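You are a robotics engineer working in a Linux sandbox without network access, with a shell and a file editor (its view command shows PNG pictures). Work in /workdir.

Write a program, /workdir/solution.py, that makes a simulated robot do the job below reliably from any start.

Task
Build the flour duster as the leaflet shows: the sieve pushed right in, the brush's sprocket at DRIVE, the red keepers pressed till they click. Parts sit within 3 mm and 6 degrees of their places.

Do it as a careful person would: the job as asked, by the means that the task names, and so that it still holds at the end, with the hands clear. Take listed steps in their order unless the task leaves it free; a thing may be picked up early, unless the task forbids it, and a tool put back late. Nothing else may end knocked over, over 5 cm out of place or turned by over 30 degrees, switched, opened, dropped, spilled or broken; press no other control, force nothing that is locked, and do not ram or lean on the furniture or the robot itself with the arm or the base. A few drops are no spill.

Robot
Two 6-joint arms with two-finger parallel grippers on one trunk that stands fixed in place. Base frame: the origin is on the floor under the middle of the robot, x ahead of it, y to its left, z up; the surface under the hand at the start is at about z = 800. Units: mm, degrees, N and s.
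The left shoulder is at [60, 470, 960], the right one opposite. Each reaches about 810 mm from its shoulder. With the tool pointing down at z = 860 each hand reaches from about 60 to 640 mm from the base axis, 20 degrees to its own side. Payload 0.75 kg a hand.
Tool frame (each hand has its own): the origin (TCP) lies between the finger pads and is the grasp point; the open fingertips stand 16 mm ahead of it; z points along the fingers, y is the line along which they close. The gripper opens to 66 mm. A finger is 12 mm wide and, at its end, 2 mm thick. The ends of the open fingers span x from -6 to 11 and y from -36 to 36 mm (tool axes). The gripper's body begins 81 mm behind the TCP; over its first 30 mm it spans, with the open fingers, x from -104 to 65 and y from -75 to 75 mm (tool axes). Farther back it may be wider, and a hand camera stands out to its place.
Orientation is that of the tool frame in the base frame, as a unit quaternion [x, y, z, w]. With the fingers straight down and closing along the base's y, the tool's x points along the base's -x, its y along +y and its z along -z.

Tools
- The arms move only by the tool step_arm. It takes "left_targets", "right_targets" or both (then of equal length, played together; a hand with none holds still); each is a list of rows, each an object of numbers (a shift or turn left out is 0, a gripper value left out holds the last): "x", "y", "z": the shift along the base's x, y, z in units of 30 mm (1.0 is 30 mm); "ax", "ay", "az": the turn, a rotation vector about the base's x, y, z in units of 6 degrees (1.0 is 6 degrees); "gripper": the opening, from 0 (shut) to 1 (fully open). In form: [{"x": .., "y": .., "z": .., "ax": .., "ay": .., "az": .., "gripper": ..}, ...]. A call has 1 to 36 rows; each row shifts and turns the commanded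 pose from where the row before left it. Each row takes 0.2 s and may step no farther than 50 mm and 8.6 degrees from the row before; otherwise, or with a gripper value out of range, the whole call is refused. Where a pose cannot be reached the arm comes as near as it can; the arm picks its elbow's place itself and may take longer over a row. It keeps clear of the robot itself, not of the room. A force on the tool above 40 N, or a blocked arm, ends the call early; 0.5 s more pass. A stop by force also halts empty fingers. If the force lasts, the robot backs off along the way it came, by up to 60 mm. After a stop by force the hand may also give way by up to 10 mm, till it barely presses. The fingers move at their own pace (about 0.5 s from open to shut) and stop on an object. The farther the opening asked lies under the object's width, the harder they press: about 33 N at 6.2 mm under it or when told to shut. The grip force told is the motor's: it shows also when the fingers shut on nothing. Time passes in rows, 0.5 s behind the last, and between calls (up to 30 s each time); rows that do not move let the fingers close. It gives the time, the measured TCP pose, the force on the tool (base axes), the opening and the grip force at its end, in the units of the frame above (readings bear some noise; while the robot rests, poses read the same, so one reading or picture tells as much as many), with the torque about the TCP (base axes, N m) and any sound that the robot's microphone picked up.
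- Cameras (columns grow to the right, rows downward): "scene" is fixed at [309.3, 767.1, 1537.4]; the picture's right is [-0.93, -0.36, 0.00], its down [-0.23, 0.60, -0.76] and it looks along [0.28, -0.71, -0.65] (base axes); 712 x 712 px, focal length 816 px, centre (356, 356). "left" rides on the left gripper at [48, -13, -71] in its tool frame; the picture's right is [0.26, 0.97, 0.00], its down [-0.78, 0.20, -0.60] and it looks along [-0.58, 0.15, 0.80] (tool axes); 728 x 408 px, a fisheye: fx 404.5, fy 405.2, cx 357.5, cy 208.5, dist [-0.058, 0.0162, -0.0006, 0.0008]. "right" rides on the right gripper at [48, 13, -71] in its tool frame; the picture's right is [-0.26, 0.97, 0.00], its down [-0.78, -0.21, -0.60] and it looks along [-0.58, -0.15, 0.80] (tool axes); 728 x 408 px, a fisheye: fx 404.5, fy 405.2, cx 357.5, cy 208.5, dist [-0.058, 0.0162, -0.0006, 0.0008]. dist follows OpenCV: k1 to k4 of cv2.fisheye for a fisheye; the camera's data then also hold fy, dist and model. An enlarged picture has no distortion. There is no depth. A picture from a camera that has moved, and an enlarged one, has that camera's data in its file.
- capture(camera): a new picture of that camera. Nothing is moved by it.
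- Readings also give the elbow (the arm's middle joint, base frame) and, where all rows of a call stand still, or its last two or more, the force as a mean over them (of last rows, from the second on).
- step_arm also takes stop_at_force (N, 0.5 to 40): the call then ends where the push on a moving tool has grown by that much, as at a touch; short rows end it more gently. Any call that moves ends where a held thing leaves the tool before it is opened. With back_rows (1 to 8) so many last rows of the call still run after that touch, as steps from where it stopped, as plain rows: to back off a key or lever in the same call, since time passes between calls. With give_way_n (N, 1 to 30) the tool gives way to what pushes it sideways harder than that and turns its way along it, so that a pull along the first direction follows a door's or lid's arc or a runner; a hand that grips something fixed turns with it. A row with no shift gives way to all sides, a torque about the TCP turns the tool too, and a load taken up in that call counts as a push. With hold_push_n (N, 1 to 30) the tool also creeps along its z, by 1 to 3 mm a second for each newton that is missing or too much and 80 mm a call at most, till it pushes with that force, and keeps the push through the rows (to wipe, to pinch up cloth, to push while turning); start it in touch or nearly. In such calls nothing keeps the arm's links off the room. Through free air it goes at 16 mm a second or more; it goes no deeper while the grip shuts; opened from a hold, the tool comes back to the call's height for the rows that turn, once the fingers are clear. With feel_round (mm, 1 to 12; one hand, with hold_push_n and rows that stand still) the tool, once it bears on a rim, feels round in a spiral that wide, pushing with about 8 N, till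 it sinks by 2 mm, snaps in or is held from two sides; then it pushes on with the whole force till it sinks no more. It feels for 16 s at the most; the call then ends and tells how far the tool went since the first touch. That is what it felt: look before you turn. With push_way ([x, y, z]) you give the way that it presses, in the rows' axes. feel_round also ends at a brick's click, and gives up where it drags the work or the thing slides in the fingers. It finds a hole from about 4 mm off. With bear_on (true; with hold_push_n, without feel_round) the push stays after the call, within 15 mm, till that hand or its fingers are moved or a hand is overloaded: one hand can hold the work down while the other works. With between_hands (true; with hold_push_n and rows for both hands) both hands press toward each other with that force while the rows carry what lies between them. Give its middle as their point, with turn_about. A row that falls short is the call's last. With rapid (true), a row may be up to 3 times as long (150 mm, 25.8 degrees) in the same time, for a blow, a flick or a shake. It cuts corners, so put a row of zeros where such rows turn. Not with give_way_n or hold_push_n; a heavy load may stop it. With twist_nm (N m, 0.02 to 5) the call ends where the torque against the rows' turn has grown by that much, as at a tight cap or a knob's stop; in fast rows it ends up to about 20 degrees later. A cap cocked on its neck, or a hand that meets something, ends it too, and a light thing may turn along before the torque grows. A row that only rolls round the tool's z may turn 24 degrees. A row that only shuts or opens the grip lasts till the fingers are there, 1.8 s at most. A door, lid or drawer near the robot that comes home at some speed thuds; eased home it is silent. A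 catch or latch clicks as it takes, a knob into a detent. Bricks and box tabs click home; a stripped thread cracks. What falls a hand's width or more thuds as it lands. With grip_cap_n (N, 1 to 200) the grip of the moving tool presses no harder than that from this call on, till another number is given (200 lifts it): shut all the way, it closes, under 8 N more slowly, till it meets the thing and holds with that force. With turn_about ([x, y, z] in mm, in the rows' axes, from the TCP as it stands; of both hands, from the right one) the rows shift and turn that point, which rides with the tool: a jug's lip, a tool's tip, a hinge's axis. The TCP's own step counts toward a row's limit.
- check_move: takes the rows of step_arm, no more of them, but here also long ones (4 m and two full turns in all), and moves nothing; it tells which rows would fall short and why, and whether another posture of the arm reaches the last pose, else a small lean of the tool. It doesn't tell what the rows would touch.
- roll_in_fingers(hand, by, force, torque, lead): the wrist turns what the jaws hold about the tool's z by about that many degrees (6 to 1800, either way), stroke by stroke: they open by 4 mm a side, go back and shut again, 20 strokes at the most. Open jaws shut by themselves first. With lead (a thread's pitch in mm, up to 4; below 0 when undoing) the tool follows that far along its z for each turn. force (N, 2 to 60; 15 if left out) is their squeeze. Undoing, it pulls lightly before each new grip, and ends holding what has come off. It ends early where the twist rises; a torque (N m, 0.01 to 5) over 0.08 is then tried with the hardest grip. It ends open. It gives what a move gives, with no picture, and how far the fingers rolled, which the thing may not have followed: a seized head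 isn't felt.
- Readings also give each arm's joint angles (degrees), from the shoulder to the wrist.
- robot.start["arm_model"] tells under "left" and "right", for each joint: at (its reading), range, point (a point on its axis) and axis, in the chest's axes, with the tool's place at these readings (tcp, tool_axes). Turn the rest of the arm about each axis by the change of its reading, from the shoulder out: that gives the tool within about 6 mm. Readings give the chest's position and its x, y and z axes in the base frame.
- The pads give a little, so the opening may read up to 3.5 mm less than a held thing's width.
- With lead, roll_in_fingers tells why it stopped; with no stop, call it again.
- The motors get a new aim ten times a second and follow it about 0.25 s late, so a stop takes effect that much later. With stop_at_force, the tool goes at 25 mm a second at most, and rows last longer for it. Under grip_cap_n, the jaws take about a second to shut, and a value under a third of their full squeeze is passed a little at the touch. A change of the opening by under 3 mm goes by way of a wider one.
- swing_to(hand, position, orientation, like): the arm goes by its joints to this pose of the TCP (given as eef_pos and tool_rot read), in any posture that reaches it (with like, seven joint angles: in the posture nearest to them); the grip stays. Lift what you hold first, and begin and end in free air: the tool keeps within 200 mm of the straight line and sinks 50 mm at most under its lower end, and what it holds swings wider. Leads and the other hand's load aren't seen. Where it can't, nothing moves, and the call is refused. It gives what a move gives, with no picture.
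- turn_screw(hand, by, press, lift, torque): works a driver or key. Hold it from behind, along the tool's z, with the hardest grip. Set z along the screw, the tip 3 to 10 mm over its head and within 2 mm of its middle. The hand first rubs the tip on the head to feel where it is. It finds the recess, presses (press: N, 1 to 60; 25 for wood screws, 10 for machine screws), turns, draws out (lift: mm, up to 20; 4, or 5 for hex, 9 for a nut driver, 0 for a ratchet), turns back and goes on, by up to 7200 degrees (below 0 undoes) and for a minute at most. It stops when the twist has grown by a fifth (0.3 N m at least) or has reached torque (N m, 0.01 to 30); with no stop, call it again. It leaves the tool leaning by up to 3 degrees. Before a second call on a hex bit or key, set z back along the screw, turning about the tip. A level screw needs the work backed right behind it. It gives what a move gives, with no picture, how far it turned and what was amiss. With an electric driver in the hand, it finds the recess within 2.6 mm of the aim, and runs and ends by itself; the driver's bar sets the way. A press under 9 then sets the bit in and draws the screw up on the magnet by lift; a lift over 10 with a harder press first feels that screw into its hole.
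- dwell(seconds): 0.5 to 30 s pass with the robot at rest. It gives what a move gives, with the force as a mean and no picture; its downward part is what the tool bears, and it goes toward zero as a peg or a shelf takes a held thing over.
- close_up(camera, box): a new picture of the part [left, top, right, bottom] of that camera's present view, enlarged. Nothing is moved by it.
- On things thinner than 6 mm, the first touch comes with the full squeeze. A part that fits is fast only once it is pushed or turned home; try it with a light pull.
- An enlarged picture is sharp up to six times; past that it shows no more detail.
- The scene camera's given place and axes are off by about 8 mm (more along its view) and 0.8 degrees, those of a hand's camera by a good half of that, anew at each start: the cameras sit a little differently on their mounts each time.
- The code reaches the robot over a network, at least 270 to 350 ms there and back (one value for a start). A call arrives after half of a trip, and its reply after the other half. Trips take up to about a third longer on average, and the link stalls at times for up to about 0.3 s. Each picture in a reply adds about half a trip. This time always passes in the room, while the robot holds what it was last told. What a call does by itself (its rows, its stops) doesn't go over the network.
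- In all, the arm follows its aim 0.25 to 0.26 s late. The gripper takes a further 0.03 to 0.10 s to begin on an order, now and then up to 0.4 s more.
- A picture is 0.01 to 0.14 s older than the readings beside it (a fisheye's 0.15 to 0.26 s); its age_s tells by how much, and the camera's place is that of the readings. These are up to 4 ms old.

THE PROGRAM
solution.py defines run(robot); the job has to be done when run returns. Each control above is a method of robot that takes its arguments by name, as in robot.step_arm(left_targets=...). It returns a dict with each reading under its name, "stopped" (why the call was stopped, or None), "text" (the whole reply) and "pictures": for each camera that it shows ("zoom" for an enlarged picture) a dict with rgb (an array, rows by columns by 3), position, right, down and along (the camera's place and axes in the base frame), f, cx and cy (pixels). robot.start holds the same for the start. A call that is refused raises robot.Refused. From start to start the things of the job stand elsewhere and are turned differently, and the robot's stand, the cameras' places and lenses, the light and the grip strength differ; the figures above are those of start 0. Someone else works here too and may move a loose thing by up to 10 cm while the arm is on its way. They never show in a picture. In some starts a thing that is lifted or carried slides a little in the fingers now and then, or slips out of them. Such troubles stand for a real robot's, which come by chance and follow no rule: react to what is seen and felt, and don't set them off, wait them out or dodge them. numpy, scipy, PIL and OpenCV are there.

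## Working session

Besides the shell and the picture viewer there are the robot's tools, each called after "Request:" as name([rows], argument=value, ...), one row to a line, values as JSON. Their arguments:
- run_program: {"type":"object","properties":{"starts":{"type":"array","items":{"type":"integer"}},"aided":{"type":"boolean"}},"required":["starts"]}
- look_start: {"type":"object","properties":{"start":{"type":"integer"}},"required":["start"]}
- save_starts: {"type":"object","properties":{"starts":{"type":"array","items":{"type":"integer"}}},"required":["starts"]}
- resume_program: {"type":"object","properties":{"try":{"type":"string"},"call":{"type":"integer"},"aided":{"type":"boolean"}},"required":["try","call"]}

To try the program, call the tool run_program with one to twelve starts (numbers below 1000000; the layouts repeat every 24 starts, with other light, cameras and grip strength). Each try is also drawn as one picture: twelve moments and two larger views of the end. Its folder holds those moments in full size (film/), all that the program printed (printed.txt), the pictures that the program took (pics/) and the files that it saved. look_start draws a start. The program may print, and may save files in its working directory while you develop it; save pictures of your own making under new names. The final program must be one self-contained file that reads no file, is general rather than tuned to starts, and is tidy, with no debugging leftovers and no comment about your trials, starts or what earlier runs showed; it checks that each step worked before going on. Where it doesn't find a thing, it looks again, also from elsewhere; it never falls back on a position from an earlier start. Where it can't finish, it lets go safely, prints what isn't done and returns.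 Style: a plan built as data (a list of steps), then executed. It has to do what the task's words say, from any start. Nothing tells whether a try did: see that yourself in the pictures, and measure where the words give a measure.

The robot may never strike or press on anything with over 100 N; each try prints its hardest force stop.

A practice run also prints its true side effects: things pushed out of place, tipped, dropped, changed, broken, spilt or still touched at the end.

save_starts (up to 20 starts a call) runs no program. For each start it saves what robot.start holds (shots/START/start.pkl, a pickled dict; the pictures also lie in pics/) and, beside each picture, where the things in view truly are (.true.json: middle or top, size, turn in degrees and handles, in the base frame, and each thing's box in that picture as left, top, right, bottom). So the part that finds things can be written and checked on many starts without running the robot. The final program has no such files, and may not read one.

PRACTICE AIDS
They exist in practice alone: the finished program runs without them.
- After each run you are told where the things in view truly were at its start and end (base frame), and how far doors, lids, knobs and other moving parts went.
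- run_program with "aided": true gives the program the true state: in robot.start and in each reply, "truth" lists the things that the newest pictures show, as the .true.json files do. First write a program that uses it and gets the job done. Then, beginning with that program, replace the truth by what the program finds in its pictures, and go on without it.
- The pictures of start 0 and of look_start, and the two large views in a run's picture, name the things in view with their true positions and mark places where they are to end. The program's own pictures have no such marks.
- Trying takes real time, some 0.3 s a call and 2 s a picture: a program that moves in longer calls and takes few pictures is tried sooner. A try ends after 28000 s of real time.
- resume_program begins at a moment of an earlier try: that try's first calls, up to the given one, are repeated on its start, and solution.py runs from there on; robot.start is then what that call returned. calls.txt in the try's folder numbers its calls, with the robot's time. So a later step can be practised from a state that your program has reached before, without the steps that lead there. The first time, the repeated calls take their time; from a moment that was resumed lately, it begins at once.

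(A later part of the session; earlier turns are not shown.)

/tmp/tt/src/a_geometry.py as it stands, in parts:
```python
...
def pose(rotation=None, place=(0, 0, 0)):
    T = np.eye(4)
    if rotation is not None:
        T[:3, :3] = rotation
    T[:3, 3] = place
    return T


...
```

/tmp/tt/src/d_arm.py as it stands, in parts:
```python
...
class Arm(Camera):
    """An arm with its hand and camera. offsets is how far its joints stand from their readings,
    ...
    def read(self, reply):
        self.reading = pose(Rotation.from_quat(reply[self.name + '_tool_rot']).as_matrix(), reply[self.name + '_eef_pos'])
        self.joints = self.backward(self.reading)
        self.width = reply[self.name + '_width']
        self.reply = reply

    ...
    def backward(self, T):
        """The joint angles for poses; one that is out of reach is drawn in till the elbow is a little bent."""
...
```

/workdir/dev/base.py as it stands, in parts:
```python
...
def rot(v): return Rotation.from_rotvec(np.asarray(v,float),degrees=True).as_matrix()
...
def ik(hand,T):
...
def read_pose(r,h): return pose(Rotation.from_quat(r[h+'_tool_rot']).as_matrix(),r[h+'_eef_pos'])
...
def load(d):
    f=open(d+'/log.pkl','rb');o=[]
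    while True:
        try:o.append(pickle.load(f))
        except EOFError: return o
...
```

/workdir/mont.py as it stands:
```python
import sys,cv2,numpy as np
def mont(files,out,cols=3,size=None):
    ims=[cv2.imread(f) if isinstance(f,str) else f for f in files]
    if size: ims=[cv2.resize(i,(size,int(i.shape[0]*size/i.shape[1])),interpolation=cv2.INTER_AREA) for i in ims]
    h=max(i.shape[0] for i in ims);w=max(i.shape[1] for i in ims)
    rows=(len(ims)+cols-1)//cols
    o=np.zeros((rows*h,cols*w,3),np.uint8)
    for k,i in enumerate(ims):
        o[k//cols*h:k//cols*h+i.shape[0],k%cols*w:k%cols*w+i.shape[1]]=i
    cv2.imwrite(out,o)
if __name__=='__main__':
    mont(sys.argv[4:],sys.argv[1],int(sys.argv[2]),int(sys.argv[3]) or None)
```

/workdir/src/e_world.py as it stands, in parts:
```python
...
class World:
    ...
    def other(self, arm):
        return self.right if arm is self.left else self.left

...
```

```bash
cd /workdir; cut -c1-190 runs/014_start2/trace.txt; grep -E "brush|calib" runs/014_start10/trace.txt | cut -c1-170| sed -n '9,22p'
```

```text
[0 0s] == step 0 align the left camera
[2 3s] fix left [ 2.3  3.   2.8 -0.2 -0.2  0.3]
[2 3s] == step 1 align the right camera
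[4 7s] fix right [-3.  -0.   7.6  0.1  0.5  0.1]
[4 7s] == step 2 measure the arms
[8 14s] spot trough scene 1.83 (499.4 -2.7 -5.7 y-135.7 t1.3) err [-30.9 -22.9  -5.7] y0 tilt 0 0.9s
[9 14s] spot trough scene 1.83 (499.4 -2.7 -5.7 y-135.7 t1.3) err [-30.9 -22.9  -5.7] y0 tilt 0 1.1s
[9 14s] calib 0.12 [0. 0. 0. 0. 0. 0.] [0. 0. 0. 0. 0. 0.] (514.6 14.1 0.0 y-135.7 t0.0) 0.2s
[11 22s] spot trough left 1.90 (524.1 23.3 -4.5 y-135.4 t2.4) err [-5.1  2.6 -4.5] y1 tilt 0 1.3s
[11 22s] calib 0.09 [-1.2 -0.  -0.   1.8 -1.3 -0. ] [ 0.  0.  0. -0. -0.  0.] (531.2 16.7 0.0 y-136.4 t0.0) 0.4s
[13 28s] spot trough left 1.63 (529.9 17.6 -1.1 y-136.5 t0.2) err [-1.  -3.5 -1.1] y-1 tilt 0 1.5s
[13 28s] calib 0.15 [-1.3 -0.1  0.1  1.7 -1.4 -0.1] [-0.  0.  0.  0.  0.  0.] (530.4 16.1 0.0 y-136.3 t0.0) 0.8s
[15 38s] spot trough left 1.69 (530.1 16.9 0.4 y43.7 t0.4) err [-0.9 -3.8  0.4] y180 tilt 0 1.6s
[15 38s] calib 0.31 [-1.1 -0.2  0.4  1.7 -1.6  0.2] [ 0.  0. -0.  0.  0.  0.] (531.3 18.0 0.0 y-136.4 t0.0) 1.1s
[17 46s] spot trough left 1.95 (530.7 18.6 -0.7 y43.7 t0.0) err [-0.4 -2.4 -0.7] y180 tilt 0 1.0s
[17 46s] calib 0.39 [-1.2 -0.   0.1  1.7 -1.5  0.1] [-0.  0.  0. -0.  0.  0.] (530.9 16.7 0.0 y-136.4 t0.0) 0.7s
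[20 55s] spot trough right 1.64 (532.7 20.1 0.5 y-134.9 t1.1) err [ 1.4 -0.1  0.5] y1 tilt 0 1.2s
[20 55s] calib 0.37 [-0.7 -0.   0.1  1.7 -1.5  0.1] [-0.5  0.1  0.1  0.9 -0.5  0.5] (535.0 21.1 0.0 y-135.9 t0.0) 1.4s
[22 61s] spot trough right 1.46 (537.7 19.7 3.4 y-135.9 t1.1) err [ 5.9 -1.1  3.4] y0 tilt 0 1.4s
[22 61s] calib 0.41 [-0.5 -0.   0.1  1.7 -1.5  0.1] [-0.7  0.1  0.1  1.3 -1.   0.1] (536.3 22.4 0.0 y-135.7 t0.0) 1.5s
[24 70s] spot trough right 1.76 (535.8 21.8 -2.2 y-136.1 t0.8) err [ 4.2  0.5 -2.2] y-0 tilt 0 1.3s
[24 70s] calib 0.62 [-0.8 -0.   0.1  1.7 -1.5  0.2] [-0.8 -0.1  0.4  1.5 -0.8  0.4] (534.1 20.3 0.0 y-136.1 t0.0) 2.1s
[26 78s] spot trough right 1.65 (535.0 20.1 -0.8 y-136.1 t0.0) err [ 4.  -0.9 -0.8] y-0 tilt 0 1.4s
[26 78s] calib 0.60 [-0.8 -0.   0.1  1.7 -1.5  0.2] [-0.8 -0.1  0.4  1.5 -0.9  0.5] (534.4 20.6 0.0 y-136.1 t0.0) 2.4s
[26 78s] calib 0.60 [-0.8 -0.   0.1  1.7 -1.5  0.2] [-0.8 -0.1  0.4  1.5 -0.9  0.5] (534.4 20.6 0.0 y-136.1 t0.0) 2.9s
[26 78s] == step 3 find the parts
[30 88s] spot lid scene 1.91 (685.8 -311.7 8.7 y85.7 t1.0) err [ 5.9 -0.9  0.7] y1 tilt 0 0.9s
[31 88s] spot sieve scene 1.89 (698.1 311.6 12.2 y-77.3 t0.4) err [ 6.1  3.6 -4.8] y1 tilt 0 1.0s
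[32 88s] spot brush scene 1.82 (556.1 -301.1 35.7 y-94.4 t0.6) err [ 4.7 -2.1  2.6] y1 tilt 11 1.4s
[33 88s] spot keeper scene 2.09 (585.5 295.9 10.9 y59.2 t0.8) err [ 1.7 -2.3  3.4] y1 tilt 0 2.3s
[34 88s] spot keeper scene 1.96 (534.0 446.6 11.3 y12.1 t22.3) err [ 0.  -4.2  4.8] y0 tilt 23 2.4s
[35 88s] spot bearing scene 1.71 (380.3 246.8 10.5 y156.3 t0.7) err [ 1.3 -8.3 10.6] y0 tilt 0 2.7s
[36 88s] spot bearing scene 1.29 (590.7 222.5 9.0 y3.6 t0.3) err [ 2.7 -0.5  1.1] y1 tilt 0 2.9s
[37 88s] spot bearing scene 0.65 (524.8 606.7 9.9 y8.9 t10.3) err [146.  353.4   9.9] y33 tilt 0 2.8s
[38 88s] spot bearing scene 1.03 (671.5 -539.4 22.7 y0.2 t85.3) err [  83.5 -771.4    6.4] y-3 tilt 0 2.6s
[41 123s] spot bearing left 1.64 (592.0 223.5 9.3 y3.5 t0.6) err [3.9 0.5 1.4] y0 tilt 0 3.0s
[41 123s] == step 4 bring the trough within reach
[43 132s] spot bearing left 1.88 (384.5 254.5 0.9 y156.4 t0.3) err [ 5.5 -0.5  1. ] y0 tilt 0 3.0s
[43 132s] move_aside 0.5s
[43 132s] take bearing left w15 pad [0.  0.  7.5] tilt 7 q [-29.  21. 111. -10.  48. -89.]
[45 140s] refine bearing left 2.15 (384.9 255.2 0.6 y156.3 t0.2) err [5.9 0.2 0.7] y0 tilt 0 0.4s
[47 144s]   settle 1 [-0.5 -0.4 -1.8 -0.   0.1 -0.2] (0.8, 3)
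[51 149s]   settle 3 [-0.4  0.3 -0.7 -0.1 -0.3  0.2] (0.8, 1.0, 3)
[52 150s]   took w 14.4
[53 152s] set_down bearing (440.0 245.0 0.0 y60.0 t0.0) q [-31.  34.  88.  -0.  66.  -1.]
[55 156s] hold bearing 0.72 w14.4 moved [-0.6 -0.   0.3 -0.5  0.1 -0.8] err [ 4.7 -1.4  0.4] y-0 tilt 2
[56 158s]   settle 1 [ 1.3 -0.4 -0.9 -0.1 -0.2 -0.4] (2, 3, 3)
[60 165s] stroke 14 of 14 to (385.0 50.0 0.0 y-146.0 t0.0) goal (385.0 50.0 0.0 y-146.0 t0.0)
[60 165s] take trough right w62 pad [40.  0. 79.] tilt 30 q [47. 43. 61. -2. 45.  4.]
[63 172s] refine trough right 1.40 (534.2 20.0 -0.3 y-136.2 t0.2) err [ 3.  -1.1 -0.3] y-0 tilt 0 0.4s
[69 181s]   settle 5 [-0.1  0.  -0.2  0.4  0.4  0.2] (0.8, 3)
[73 186s]   settle 3 [ 0.5 -0.4 -0.7  0.2 -0.  -0. ] (0.8, 1.0, 3)
[74 188s]   took w 61.8
[79 197s] spot trough right 1.70 (410.6 35.5 -0.1 y-154.4 t0.4) err [ 4.3  0.3 -0.1] y-0 tilt 0 1.2s
[79 197s] stroke 4 of 4 to (385.0 50.0 0.0 y-146.0 t0.0) goal (385.0 50.0 0.0 y-146.0 t0.0)
[79 197s] take trough right w62 pad [40.  0. 79.] tilt 23 q [ 62.  37.  70. -16.  55.  43.]
[81 202s] refine trough right 1.51 (408.8 34.5 -0.1 y-154.4 t0.1) err [ 2.9 -0.5 -0.1] y-0 tilt 0 0.4s
[85 208s]   settle 3 [ 0.1  0.1  0.8 -0.4  0.2 -0.1] (0.8, 3)
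[89 213s]   settle 3 [-0.5  0.5 -1.6  0.1 -0.2 -0.1] (0.8, 1.0, 3)
[90 215s]   took w 61.5
[95 222s] spot trough right 1.68 (403.6 39.0 0.1 y-152.1 t0.1) err [4.6 1.  0.1] y-0 tilt 0 1.4s
[95 222s] stroke 3 of 3 to (385.0 50.0 0.0 y-146.0 t0.0) goal (385.0 50.0 0.0 y-146.0 t0.0)
[95 222s] take trough right w62 pad [40.  0. 79.] tilt 23 q [ 62.  37.  71. -15.  55.  41.]
[97 226s] refine trough right 1.55 (401.8 37.8 0.2 y-152.1 t0.1) err [ 2.8 -0.3  0.2] y-0 tilt 0 0.4s
[99 230s]   settle 1 [ 0.4  0.6 -0.9 -0.6  0.1  0. ] (0.8, 3)
[101 233s]   took w 61.9
[106 240s] spot trough right 1.61 (402.6 39.9 -0.4 y-152.4 t0.5) err [ 5.3  0.7 -0.4] y-0 tilt 0 1.3s
[106 240s] stroke 3 of 3 to (385.0 50.0 0.0 y-146.0 t0.0) goal (385.0 50.0 0.0 y-146.0 t0.0)
[106 240s] take trough right w62 pad [40.  0. 79.] tilt 23 q [ 62.  37.  71. -16.  55.  42.]
[108 244s] refine trough right 1.58 (400.5 38.8 0.1 y-152.3 t0.1) err [ 3.5 -0.3  0.1] y-0 tilt 0 0.4s
[113 251s]   settle 4 [-0.6  0.3 -0.6 -0.1 -0.3 -0.4] (0.8, 3)
[117 257s]   settle 3 [-0.7  0.8 -0.4 -0.6 -0.3  0. ] (0.8, 1.0, 3)
[118 258s]   took w 61.6
[123 264s] spot trough right 1.66 (400.1 41.0 -0.4 y-151.4 t0.4) err [ 4.8  0.8 -0.4] y-0 tilt 0 1.4s
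[123 264s] stroke 3 of 3 to (385.0 50.0 0.0 y-146.0 t0.0) goal (385.0 50.0 0.0 y-146.0 t0.0)
[123 264s] take trough right w62 pad [40.  0. 79.] tilt 23 q [ 63.  36.  72. -15.  54.  41.]
[125 269s] refine trough right 1.54 (398.4 39.7 -0.2 y-151.3 t0.2) err [ 3.4 -0.4 -0.2] y-0 tilt 0 0.4s
[130 276s]   settle 4 [-0.1 -0.8 -1.9  0.3  0.4 -0. ] (0.8, 3)
[134 282s]   settle 3 [-1.1  0.4 -0.7 -0.2 -0.7  0.4] (0.8, 1.0, 3)
[135 284s]   took w 61.8
[140 290s] spot trough right 1.66 (399.2 41.3 -0.3 y-151.5 t0.5) err [ 4.9  0.1 -0.3] y0 tilt 0 1.0s
[140 290s] stroke 3 of 3 to (385.0 50.0 0.0 y-146.0 t0.0) goal (385.0 50.0 0.0 y-146.0 t0.0)
[140 290s] take trough right w62 pad [40.  0. 79.] tilt 23 q [ 63.  36.  71. -15.  54.  41.]
[142 294s] refine trough right 1.55 (397.6 40.3 -0.2 y-151.5 t0.1) err [ 3.6 -0.8 -0.2] y1 tilt 0 0.3s
[146 300s]   settle 3 [-0.4 -0.6 -0.3  0.3 -0.4 -0.3] (0.8, 3)
[150 305s]   settle 3 [-0.1  1.3 -0.1 -0.3 -0.3 -0.1] (0.8, 1.0, 3)
[151 307s]   took w 61.9
[156 314s] spot trough right 1.65 (398.4 41.0 -0.3 y-151.5 t0.4) err [ 4.2 -0.2 -0.3] y0 tilt 0 1.1s
[156 314s] stroke 3 of 3 to (385.0 50.0 0.0 y-146.0 t0.0) goal (385.0 50.0 0.0 y-146.0 t0.0)
[156 314s] take trough right w62 pad [40.  0. 79.] tilt 23 q [ 63.  36.  72. -15.  54.  41.]
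[158 318s] refine trough right 1.54 (396.6 40.1 -0.1 y-151.5 t0.1) err [ 2.6 -1.  -0.1] y0 tilt 0 0.3s
[161 323s]   settle 1 [-0.   0.1 -0.8  0.1  0.1  0.1] (0.8, 1.0, 3)
[162 324s]   took w 61.7
[167 330s] spot trough right 1.67 (396.8 42.1 -0.2 y-151.1 t0.4) err [ 4.6  0.9 -0.2] y-0 tilt 0 1.0s
[167 330s] stroke 3 of 3 to (385.0 50.0 0.0 y-146.0 t0.0) goal (385.0 50.0 0.0 y-146.0 t0.0)
[167 330s] take trough right w62 pad [40.  0. 79.] tilt 23 q [ 63.  36.  72. -15.  54.  41.]
[169 334s] refine trough right 1.54 (395.3 41.2 -0.1 y-151.0 t0.1) err [ 3.4  0.1 -0.1] y-0 tilt 0 0.4s
[172 339s]   settle 2 [ 0.5  0.4  0.3 -0.2  0.1 -0.2] (0.8, 3)
[176 344s]   settle 3 [ 1.1  0.9 -0.7 -0.1  0.4 -0.1] (0.8, 1.0, 3)
[177 346s]   took w 61.9
[182 352s] spot trough right 1.64 (394.9 41.9 -0.7 y-150.3 t0.4) err [ 3.7  0.7 -0.7] y-0 tilt 0 1.5s
[182 352s] stroke 2 of 2 to (385.0 50.0 0.0 y-146.0 t0.0) goal (385.0 50.0 0.0 y-146.0 t0.0)
[182 352s] take trough right w62 pad [40.  0. 79.] tilt 23 q [ 63.  36.  73. -15.  54.  40.]
[184 357s] refine trough right 1.47 (393.8 41.1 -0.1 y-150.4 t0.1) err [ 2.8 -0.  -0.1] y-0 tilt 0 0.3s
[191 367s]   settle 6 [ 0.1  0.7 -0.1 -0.3 -0.2  0.1] (0.8, 3)
[193 370s]   settle 1 [ 0.4 -0.6 -0.2 -0.1  0.3 -0.1] (0.8, 1.0, 3)
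[194 371s]   took w 61.7
[199 378s] spot trough right 1.63 (394.7 42.6 -0.4 y-150.6 t0.4) err [ 4.5  0.4 -0.4] y0 tilt 0 1.7s
[199 378s] stroke 2 of 2 to (385.0 50.0 0.0 y-146.0 t0.0) goal (385.0 50.0 0.0 y-146.0 t0.0)
[199 378s] take trough right w62 pad [40.  0. 79.] tilt 23 q [ 63.  36.  72. -15.  54.  41.]
[201 383s] refine trough right 1.48 (393.4 41.6 0.0 y-150.6 t0.2) err [ 3.4 -0.5  0. ] y0 tilt 0 0.5s
[208 393s]   settle 6 [ 1.2 -1.4 -1.2  0.1  0.2  0.1] (0.8, 3)
[212 398s]   settle 3 [ 0.3 -0.1  0.8  0.1 -0.7 -0.1] (0.8, 1.0, 3)
[213 400s]   took w 61.6
[218 406s] spot trough right 1.63 (394.7 43.1 -0.3 y-150.8 t0.4) err [ 4.5  0.9 -0.3] y0 tilt 0 1.1s
[218 406s] == step 5 push the sieve in
[218 406s] cpu 93
[26 78s] calib 0.58 [ 1.2 -0.2 -0.1 -1.7 -0.1 -3.4] [-0.2 -0.2 -0.1  0.9 -1.7  0.4] (409.1 61.4 0.0 y33.6 t0.0) 2.0s
[26 78s] calib 0.58 [ 1.2 -0.2 -0.1 -1.7 -0.1 -3.4] [-0.2 -0.2 -0.1  0.9 -1.7  0.4] (409.1 61.4 0.0 y33.6 t0.0) 2.1s
[32 88s] spot brush scene 0.77 (520.3 -211.3 41.7 y-81.6 t1.2) err [ 6.  14.7  8.5] y0 tilt 11 1.4s
[33 88s] spot brush scene 0.65 (213.7 166.9 24.0 y89.9 t2.4) err [-301.3  402.9   -8.8] y172 tilt 11 1.3s
[43 121s] spot brush right 0.90 (521.9 -223.6 33.1 y-81.9 t0.2) err [7.6 2.5 0.1] y0 tilt 11 1.6s
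[46 126s] spot brush right 1.15 (521.1 -223.0 34.8 y-81.6 t0.8) err [6.9 3.  1.8] y0 tilt 11 1.2s
[52 138s] spot brush left 0.58 (223.1 161.7 21.8 y-89.2 t0.5) err [-291.8  387.7  -11.2] y-7 tilt 11 1.3s
[53 138s] spot brush left 0.44 (524.3 -197.5 20.0 y105.0 t0.0) err [  8.   38.3 -13. ] y-173 tilt 11 0.4s
[56 144s] spot brush left 0.75 (219.1 400.4 24.1 y-89.4 t2.4) err [-295.9  626.4   -9.1] y-7 tilt 11 1.1s
[57 144s] spot brush left 0.68 (221.4 145.2 18.0 y90.3 t3.6) err [-293.6  381.1  -14.7] y172 tilt 11 1.4s
[61 153s] spot brush right 0.62 (224.0 -91.9 34.8 y-88.7 t1.5) err [-290.8  134.1    1.7] y-7 tilt 11 1.3s
[62 153s] spot brush right 0.59 (222.8 -314.3 25.0 y90.1 t0.9) err [-292.2  -78.3   -8. ] y172 tilt 11 1.1s
[63 153s] spot brush right 1.03 (520.6 -223.2 34.4 y98.0 t0.5) err [ 5.  12.8  1.5] y180 tilt 11 0.9s
[70 170s] spot brush right 0.79 (522.5 -224.2 33.8 y-81.8 t0.1) err [8.2 1.8 0.8] y0 tilt 11 1.3s
```

```bash
cd /workdir; python mont.py v/a.png 4 400 runs/014_start10/fits/032*.jpg runs/014_start10/fits/046*.jpg runs/014_start2/fits/032*.jpg runs/014_start2/fits/036*.jpg runs/014_start2/fits/045*.jpg runs/014_start2/fits/055*.jpg runs/014_start2/fits/063*.jpg runs/014_start2/fits/079*.jpg; cat > dev/mv.py <<'E'
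import pickle,sys,numpy as np
def moves(d):
    f=open('/workdir/runs/%s/moves.pkl'%d,'rb');o=[]
    while True:
        try:o.append(pickle.load(f))
        except EOFError: return o
if __name__=='__main__':
    a,b=int(sys.argv[2]),int(sys.argv[3])
    for n,name,k,r in moves(sys.argv[1]):
        if a<=n<=b and name=='step_arm':
            h='left' if 'left_targets' in k else 'right';rows=k[h+'_targets']
            d=np.sum([[x.get(c,0) for c in('x','y','z','ax','ay','az')] for x in rows],0)*[30,30,30,6,6,6]
            print(n,h[0],len(rows),d.round(1),r[h+'_eef_pos'],'F',r[h+'_contact_force'],'M',r[h+'_torque'],'w',r[h+'_width'],r['stopped'] or '',*[(q,v) for q,v in r.items() if 'sound' in q])
E
python dev/mv.py 014_start2 72 92; grep -E "stroke|spot trough|take|PRINT" runs/014_start13/trace.txt | tail -22 | cut -c1-150
```

```text
72 r 2 [-1.4  0.7 -0.3  0.1  0.3  0.3] [499.2, -8.2, 888.9] F [-9.7, -11.7, -0.5] M [0.08, -0.16, 0.06] w 66.1 
73 r 2 [-1.2  0.  -0.5 -0.1  0.3  0.2] [498.5, -7.0, 888.8] F [1.6, 1.8, 2.9] M [-0.2, 0.1, -0.02] w 66.1 
74 r 1 [0 0 0 0 0 0] [498.7, -7.3, 888.7] F [-8.6, -9.9, -0.2] M [0.33, -0.34, 0.11] w 61.8 
75 r 15 [-152.2   34.4   13.7    1.2   -1.6  -10. ] [373.0, 11.8, 891.2] F [10.5, 6.2, -4.5] M [0.49, -0.19, -0.26] w 61.8 
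76 r 1 [0 0 0 0 0 0] [364.7, 15.9, 890.5] F [10.5, 7.7, -4.3] M [-0.05, -0.03, -0.03] w 65.8 
77 r 4 [-15.3 -10.4  29.8  -0.3   0.1  -0.2] [329.8, 21.4, 924.1] F [4.9, 12.0, -2.5] M [0.15, -0.1, 0.11] w 65.8 
78 r 6 [ -0.8 -82.3 108.4   3.2  21.8   3.6] [331.1, -62.7, 1032.3] F [-1.7, -1.0, -5.4] M [0.05, -0.16, -0.03] w 65.8 
80 r 6 [  27.2   76.5 -114.7   -8.2  -14.8  -11. ] [355.7, 11.6, 927.9] F [-5.8, -11.3, -1.3] M [-0.15, 0.16, -0.08] w 65.8 
82 r 3 [  5.9   2.4 -17.9   0.4   0.6  -0.4] [360.9, 15.4, 911.7] F [-3.2, -5.9, 1.3] M [-0.22, 0.0, -0.03] w 65.8 
83 r 2 [ 0.3 -2.1 -0.2 -0.5 -0.  -0.5] [361.0, 15.3, 911.5] F [0.0, 0.7, 2.3] M [-0.08, 0.09, -0.07] w 65.8 
84 r 2 [-0.3 -1.5 -0.4 -0.6  0.   0.3] [360.6, 14.8, 911.1] F [-1.8, -1.5, 1.9] M [0.15, -0.17, 0.06] w 65.8 
85 r 2 [ 0.1 -1.  -0.1 -0.4 -0.1  0.1] [361.0, 13.8, 910.8] F [-0.3, 0.0, 0.9] M [0.23, 0.03, 0.01] w 65.8 
86 r 4 [  6.9   4.8 -19.6   0.5   0.6   0.3] [366.8, 15.0, 890.9] F [-4.0, -7.1, 0.6] M [-0.17, 0.04, -0.02] w 65.8 
87 r 2 [ 1.4  2.3  0.6  0.5 -0.3  0.2] [369.6, 17.0, 890.2] F [-5.3, -9.7, -0.3] M [-0.08, -0.04, -0.02] w 65.8 
88 r 2 [-1.9  1.7 11.   1.3 -0.6 -0.1] [369.5, 18.7, 888.0] F [7.0, 14.1, -1.8] M [-0.18, 0.0, -0.03] w 65.8 
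89 r 2 [-1.2  0.7  5.8  0.2  0.2 -0.4] [368.4, 17.0, 889.8] F [2.7, 3.2, -4.1] M [0.1, -0.15, 0.09] w 65.8 
90 r 1 [0 0 0 0 0 0] [366.9, 17.0, 890.1] F [1.7, 2.5, -2.6] M [0.1, 0.06, 0.08] w 61.5 
91 r 5 [-21.6   9.3  -2.4  -0.4  -0.    9.1] [363.9, 17.8, 890.0] F [10.3, 13.8, 0.3] M [-0.57, 0.01, -0.73] w 61.9 
92 r 1 [0 0 0 0 0 0] [360.5, 19.0, 889.6] F [7.2, 8.6, -3.1] M [0.0, -0.02, -0.01] w 66.0 
[8 13s] spot trough scene 1.83 (676.5 23.7 4.1 y-81.7 t0.8) err [10.  -3.5  4.1] y-1 tilt 0 1.4s
[9 13s] spot trough scene 1.79 (676.5 23.6 4.1 y-81.7 t0.8) err [ 9.9 -3.6  4.1] y-1 tilt 0 1.3s
[11 22s] spot trough left 1.56 (670.0 21.6 6.4 y-83.2 t1.8) err [ 2.7 -4.9  6.4] y-2 tilt 0 1.2s
[13 26s] spot trough left 1.84 (665.2 31.2 -0.0 y-81.3 t0.6) err [-0.4  3.9 -0. ] y-0 tilt 0 1.3s
[15 33s] spot trough left 1.75 (662.2 25.2 0.5 y-81.5 t0.1) err [-3.8 -1.9  0.5] y-1 tilt 0 1.4s
[17 39s] spot trough left 1.98 (662.6 24.3 -0.4 y-81.7 t0.0) err [-3.4 -2.7 -0.4] y-1 tilt 0 1.3s
[20 50s] spot trough right 1.32 (667.0 34.0 4.8 y99.4 t0.8) err [0.4 6.9 4.8] y-180 tilt 0 1.2s
[22 56s] spot trough right 1.52 (667.2 28.4 -2.3 y-81.6 t0.6) err [ 0.8  1.7 -2.3] y-1 tilt 0 1.4s
[24 64s] spot trough right 1.35 (664.4 29.1 -1.1 y-80.9 t0.5) err [-1.3  2.  -1.1] y0 tilt 0 1.2s
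[26 71s] spot trough right 1.42 (665.4 27.8 -0.7 y98.4 t0.3) err [-0.8  0.8 -0.7] y179 tilt 0 1.4s
[38 110s] take bearing left w15 pad [0.  0.  7.5] tilt 7 q [-39.  41.  74.   5.  59. -41.]
[58 142s] take bearing left w15 pad [0.  0.  7.5] tilt 16 q [-44.  44.  70.   5.  50. -17.]
[80 179s] stroke 7 of 28 to (592.5 30.6 0.0 y-94.9 t0.0) goal (385.0 50.0 0.0 y-146.0 t0.0)
[80 179s] take trough left w8 pad [-94.  20.  79.] tilt 53 q [-40.  58.  43.  50.  50. -72.]
[96 205s] spot trough left 1.60 (640.3 36.3 0.0 y-73.5 t0.1) err [-0.8  0.3  0. ] y-1 tilt 0 1.1s
[96 205s] stroke 27 of 27 to (385.0 50.0 0.0 y-146.0 t0.0) goal (385.0 50.0 0.0 y-146.0 t0.0)
[96 205s] take trough left w62 pad [-40.   0.  79.] tilt 53 q [ -24.   55.   49.  -53.   49. -104.]
[109 237s] spot trough left 1.80 (402.8 55.1 0.0 y-139.6 t0.3) err [-1.   0.2  0. ] y-1 tilt 0 1.3s
[109 237s] stroke 3 of 3 to (385.0 50.0 0.0 y-146.0 t0.0) goal (385.0 50.0 0.0 y-146.0 t0.0)
[109 237s] take trough right w62 pad [40.  0. 79.] tilt 23 q [ 61.  37.  70. -10.  52.  25.]
[126 264s] spot trough right 1.49 (395.4 47.6 -1.5 y-145.6 t0.4) err [-0.9  0.6 -1.5] y-1 tilt 0 1.5s
```

View /workdir/v/a.png

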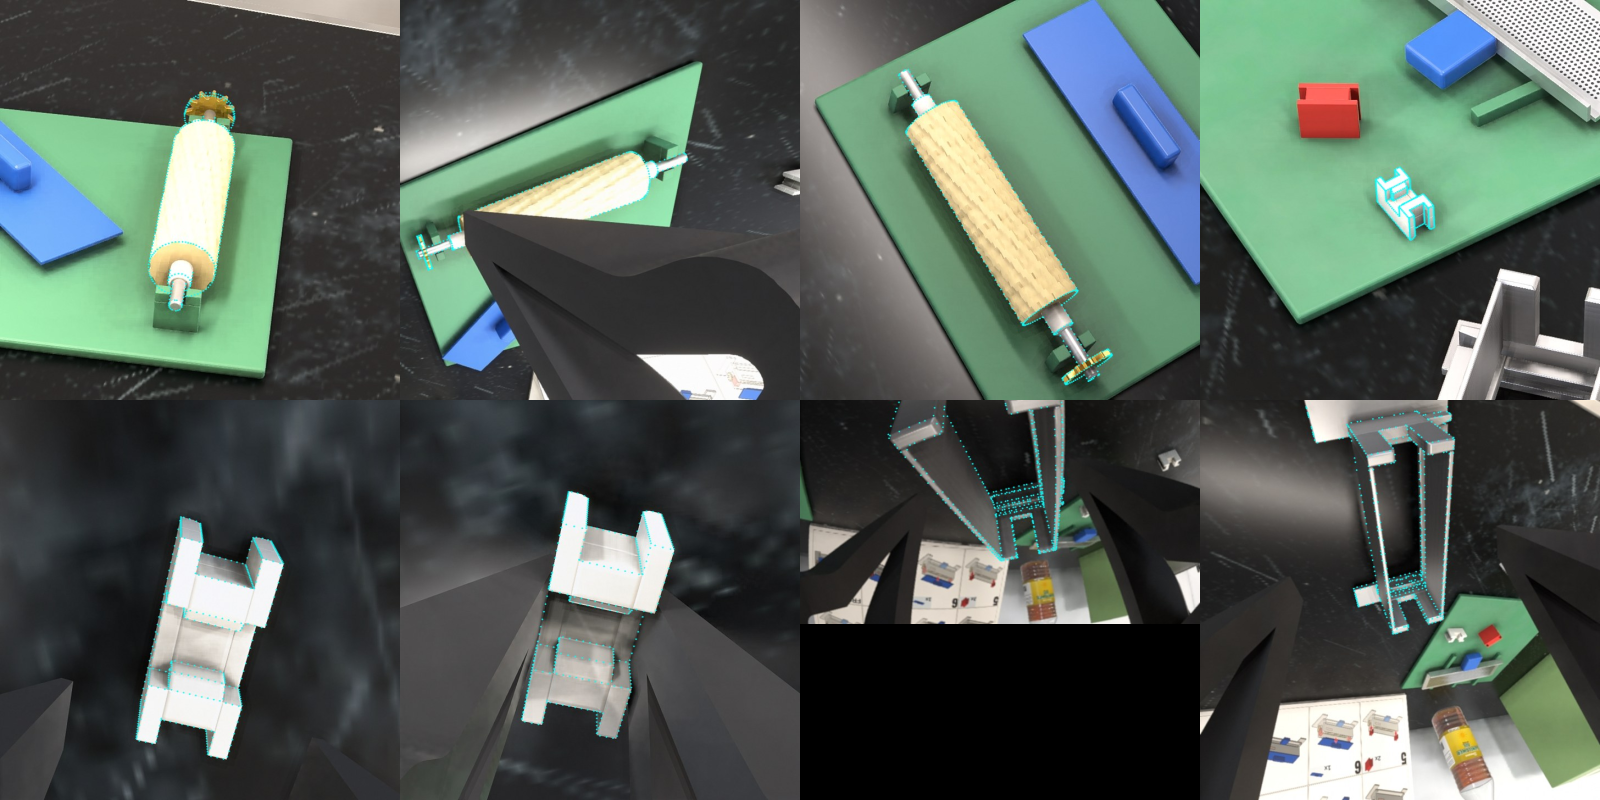

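```bash
cd /workdir/dev; cat > t26.py <<'E'
from nu import *
from mv import moves
from d_arm import *
d=sys.argv[1];h=sys.argv[2];a,b=int(sys.argv[3]),int(sys.argv[4])
class R: start=pickle.load(open('/workdir/shots/%s/start.pkl'%d.split('start')[1],'rb'))
arm=Arm(R,h,1 if h=='left' else -1);C=arm.reading.copy();q0=arm.joints;c0=q0
for n,name,k,r in moves(d):
    if name!='step_arm': continue
    for x in k.get(h+'_targets',[]):
        C=pose(rot([6*x.get(c,0) for c in('ax','ay','az')])@C[:3,:3],C[:3,3]+[30*x.get(c,0) for c in'xyz'])
    arm.read(r);c=arm.backward(C)
    if a<=n<=b: print(n,len(k.get(h+'_targets',[])),'dc',c-c0,'dq',arm.joints-q0,'c-q',c-arm.joints)
    q0,c0=arm.joints,c
E
python t26.py 014_start2 right 61 74;python t26.py 014_start2 right 184 193; python t26.py 014_start2 right 201 213; python -c "
import cv2,pickle
d=pickle.load(open('/workdir/runs/014_start10/fits/032_spot_brush.pkl','rb'));im=cv2.imdecode(d['rgb'],1)
print(im[240:430:20,350].tolist())"
```

```text
61 0 dc [0. 0. 0. 0. 0. 0.] dq [0. 0. 0. 0. 0. 0.] c-q [-0.16  0.48  0.29  0.2  -0.36 -0.09]
62 13 dc [-21.97  51.13 -39.04  -2.15 -41.27 -64.91] dq [-22.42  50.58 -36.8   -0.45 -41.99 -66.02] c-q [ 0.28  1.03 -1.95 -1.5   0.36  1.03]
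64 3 dc [ 0.27  2.72 -3.25 -0.93 -1.31  0.71] dq [ 0.15  3.2  -4.24 -0.89 -0.62  0.51] c-q [ 0.41  0.55 -0.97 -1.53 -0.33  1.23]
65 2 dc [ 0.11 -1.39  1.06 -0.03 -0.43  0.21] dq [ 0.19 -0.02  0.12 -0.27 -0.29  0.34] c-q [ 0.32 -0.83 -0.03 -1.29 -0.47  1.11]
66 2 dc [-0.26 -0.53  0.95  0.26 -0.14 -0.25] dq [-0.02 -0.04  0.86  0.49 -0.25 -0.19] c-q [ 0.08 -1.32  0.06 -1.52 -0.36  1.04]
67 2 dc [-0.07 -0.47  0.05 -0.26  0.36  0.25] dq [-0.2  -0.39  0.04  0.05  0.23 -0.13] c-q [ 0.21 -1.4   0.08 -1.83 -0.23  1.42]
68 2 dc [-0.   -0.    0.01  0.51 -0.45 -0.56] dq [-0.01 -0.06  0.07  0.   -0.01 -0.01] c-q [ 0.22 -1.34  0.02 -1.32 -0.67  0.87]
69 2 dc [-0.    0.    0.    0.28 -0.24 -0.32] dq [-0.   -0.28  0.59  0.27 -0.89 -0.53] c-q [ 0.22 -1.07 -0.58 -1.32 -0.02  1.08]
70 4 dc [ 0.2   4.56 -3.16 -0.8   0.08  0.71] dq [ 0.    2.7  -2.19 -0.21 -0.06  0.01] c-q [ 0.42  0.79 -1.54 -1.91  0.11  1.78]
71 2 dc [ 0.08  0.9  -1.17 -0.34  0.24  0.64] dq [-0.    0.86 -1.06 -0.5  -0.06  0.73] c-q [ 0.5   0.82 -1.65 -1.75  0.41  1.69]
72 2 dc [-0.   -0.01  0.01  0.62  0.11 -0.58] dq [-0.02  0.19 -0.39  0.22  0.53 -0.1 ] c-q [ 0.52  0.62 -1.25 -1.35 -0.    1.21]
73 2 dc [-0.   -0.01  0.01  0.39  0.25 -0.38] dq [ 0.05  0.03 -0.01  0.29 -0.14 -0.24] c-q [ 0.46  0.58 -1.23 -1.24  0.39  1.08]
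74 1 dc [0. 0. 0. 0. 0. 0.] dq [-0.07  0.13 -0.29  0.18  0.39 -0.13] c-q [ 0.53  0.46 -0.94 -1.42 -0.    1.2 ]
185 3 dc [-0.86  2.49 -1.77 -0.13 -1.79  0.18] dq [-0.77  2.53 -1.84 -0.18 -1.76  0.09] c-q [-0.01  1.04 -1.71 -0.64  0.53  0.63]
186 2 dc [ 0.   -0.   -0.   -0.27  0.49  0.23] dq [-0.12 -0.02  0.08 -0.09  0.03  0.15] c-q [ 0.11  1.07 -1.79 -0.81  1.    0.71]
187 2 dc [ 0.   -0.    0.    0.51  0.24 -0.46] dq [-0.01  0.07 -0.17  0.07  0.26 -0.06] c-q [ 0.13  0.99 -1.62 -0.37  0.97  0.31]
188 2 dc [ 0.   -0.    0.    0.27  0.2  -0.23] dq [0. 0. 0. 0. 0. 0.] c-q [ 0.13  0.99 -1.62 -0.11  1.18  0.08]
189 2 dc [ 0.   -0.    0.    0.26  0.18 -0.22] dq [ 0.06  0.12 -0.3   0.55  0.94 -0.19] c-q [ 0.06  0.87 -1.32 -0.39  0.42  0.05]
190 2 dc [-0.09 -1.38  0.59 -0.45 -0.94  0.37] dq [-0.05 -0.06  0.06 -0.07 -0.91 -0.04] c-q [ 0.03 -0.45 -0.79 -0.78  0.39  0.46]
191 2 dc [-0.   -0.    0.01 -0.14  0.85 -0.35] dq [ 0.02  0.01  0.1  -0.46  0.44  0.06] c-q [ 0.   -0.46 -0.88 -0.45  0.79  0.05]
192 4 dc [-0.48  3.68 -0.81 -0.35 -2.67  0.41] dq [-0.38  2.33 -0.21 -0.12 -2.12 -0.14] c-q [-0.1   0.89 -1.49 -0.69  0.24  0.6 ]
193 2 dc [ 0.    0.01 -0.01 -0.39 -0.42  0.61] dq [ 0.03  0.05 -0.16 -0.31 -0.37  0.66] c-q [-0.12  0.84 -1.33 -0.76  0.19  0.54]
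202 3 dc [-0.68  2.35 -1.38 -0.05 -2.11  0.7 ] dq [-0.44  2.36 -1.54  0.15 -1.8   0.93] c-q [ 0.05  1.01 -1.32 -0.76  0.    0.64]
203 2 dc [-0.   -0.01  0.   -0.07  0.59 -0.36] dq [ 0.04  0.18 -0.04 -0.46 -0.02 -0.  ] c-q [ 0.01  0.82 -1.27 -0.37  0.62  0.28]
204 2 dc [ 0.   -0.    0.    0.14  0.19 -0.14] dq [-0.01  0.01 -0.02  0.    0.   -0.01] c-q [ 0.02  0.81 -1.26 -0.23  0.8   0.16]
205 2 dc [ 0.   -0.    0.    0.17  0.19 -0.16] dq [ 0.    0.01  0.01 -0.   -0.01  0.01] c-q [ 0.02  0.8  -1.27 -0.06  1.01 -0.01]
206 2 dc [ 0.   -0.    0.    0.16  0.19 -0.15] dq [ 0.03  0.02  0.02  0.51  0.55 -0.23] c-q [-0.01  0.78 -1.29 -0.41  0.65  0.07]
207 2 dc [-0.    0.   -0.   -0.48 -0.4   0.37] dq [-0.02 -0.06  0.06 -0.45 -0.06 -0.08] c-q [ 0.01  0.84 -1.36 -0.45  0.3   0.52]
208 2 dc [ 0.    0.   -0.    0.29 -0.41  0.22] dq [-0.02  0.15 -0.29  0.25 -0.58 -0.1 ] c-q [ 0.03  0.69 -1.07 -0.41  0.47  0.83]
209 4 dc [-0.54  2.45 -0.64 -0.22 -1.9   0.19] dq [-0.4   1.89  0.02 -0.3  -1.89  0.61] c-q [-0.1   1.24 -1.73 -0.33  0.46  0.42]
210 2 dc [-0.09  0.25 -0.29  0.26  0.34 -0.43] dq [-0.05  0.27  0.15 -0.03 -0.26  0.05] c-q [-0.15  1.22 -2.16 -0.04  1.06 -0.06]
211 2 dc [-0.04 -0.16 -0.45  0.15  0.42 -0.48] dq [-0.05  0.1  -0.9   0.07  0.69 -0.28] c-q [-0.14  0.96 -1.71  0.04  0.8  -0.26]
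212 2 dc [-0.   -0.    0.    0.3   0.68 -0.41] dq [-0.16  0.11 -0.33  0.87  0.7  -0.87] c-q [ 0.02  0.84 -1.38 -0.53  0.79  0.2 ]
213 1 dc [0. 0. 0. 0. 0. 0.] dq [ 0.    0.02 -0.03  0.    0.02  0.  ] c-q [ 0.01  0.83 -1.35 -0.53  0.77  0.2 ]
[[255, 255, 240], [255, 255, 234], [253, 254, 238], [255, 255, 235], [255, 255, 243], [255, 254, 249], [255, 255, 250], [255, 253, 249], [253, 254, 248], [255, 255, 247]]
```

```bash
cd /workdir/dev; cat > t27.py <<'E'
from nu import *
import cv2
W,H=600,300;ims=[]
for d in ('013_start2','013_start10','013_start5'):
  log=base.load('/workdir/runs/'+d);last=None;rec={'left':[],'right':[]};other=[]
  for n,k,r in log:
    if 'left_eef_pos' in r: last=r
    if n=='note' and k[0]=='cmd':
        h=k[1];c=base.ik(h,k[2]);q=base.ik(h,base.read_pose(last,h))
        if len(k)>3 and k[3]=='stair': rec[h].append((c,q))
        elif len(k)>3: other.append((h,k[3],(c-q).round(2)))
  if d=='013_start2':
    for o in other: print(*o)
  for h in rec:
    A=np.array(rec[h]);im=np.full((H,W*1,3),255,np.uint8)
    for j,col in enumerate([(0,0,0),(0,0,255),(0,160,0),(255,0,0),(255,0,255),(0,160,200)]):
        e=A[:,0,j]-A[:,1,j];e=e-(e.max()+e.min())/2
        cv2.polylines(im,[np.c_[np.arange(len(e))*12,25+j*50-e*45].astype(np.int32)],False,col,1,cv2.LINE_AA);cv2.line(im,(0,25+j*50),(W,25+j*50),(220,220,220))
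    ims.append(im)
mont(ims,'/workdir/v/a.png',2)
E
python t27.py
```

```text
left dwell [-0.02 -0.13 -0.19 -0.23 -0.05  0.48]
left dwell [-0.   -0.17 -0.17 -0.23 -0.04  0.49]
left dwell [ 0.   -0.19 -0.16 -0.23 -0.03  0.5 ]
left dither [ 0.13 -0.65  0.45 -0.61 -0.58  0.46]
left dither [ 0.13 -0.97  0.21 -0.36 -0.3   0.22]
left dither [ 0.16 -0.91 -0.56 -0.25  0.19  0.43]
left dither [ 0.15 -0.87 -0.56 -0.59  0.51  0.57]
right dwell [ 0.42 -1.47  0.29 -0.96 -0.16  0.09]
right dwell [ 0.38 -1.49  0.44 -0.95 -0.3   0.06]
right dwell [ 0.37 -1.39  0.35 -0.88 -0.22  0.05]
right dither [ 0.29 -1.65  1.24 -0.7  -0.6   0.41]
right dither [ 0.07 -1.28  1.08 -0.76 -0.75  0.45]
right dither [ 0.26 -1.65  1.23 -0.69 -0.59  0.38]
right dither [ 0.3  -1.01  1.98 -0.84 -1.01  0.52]
```

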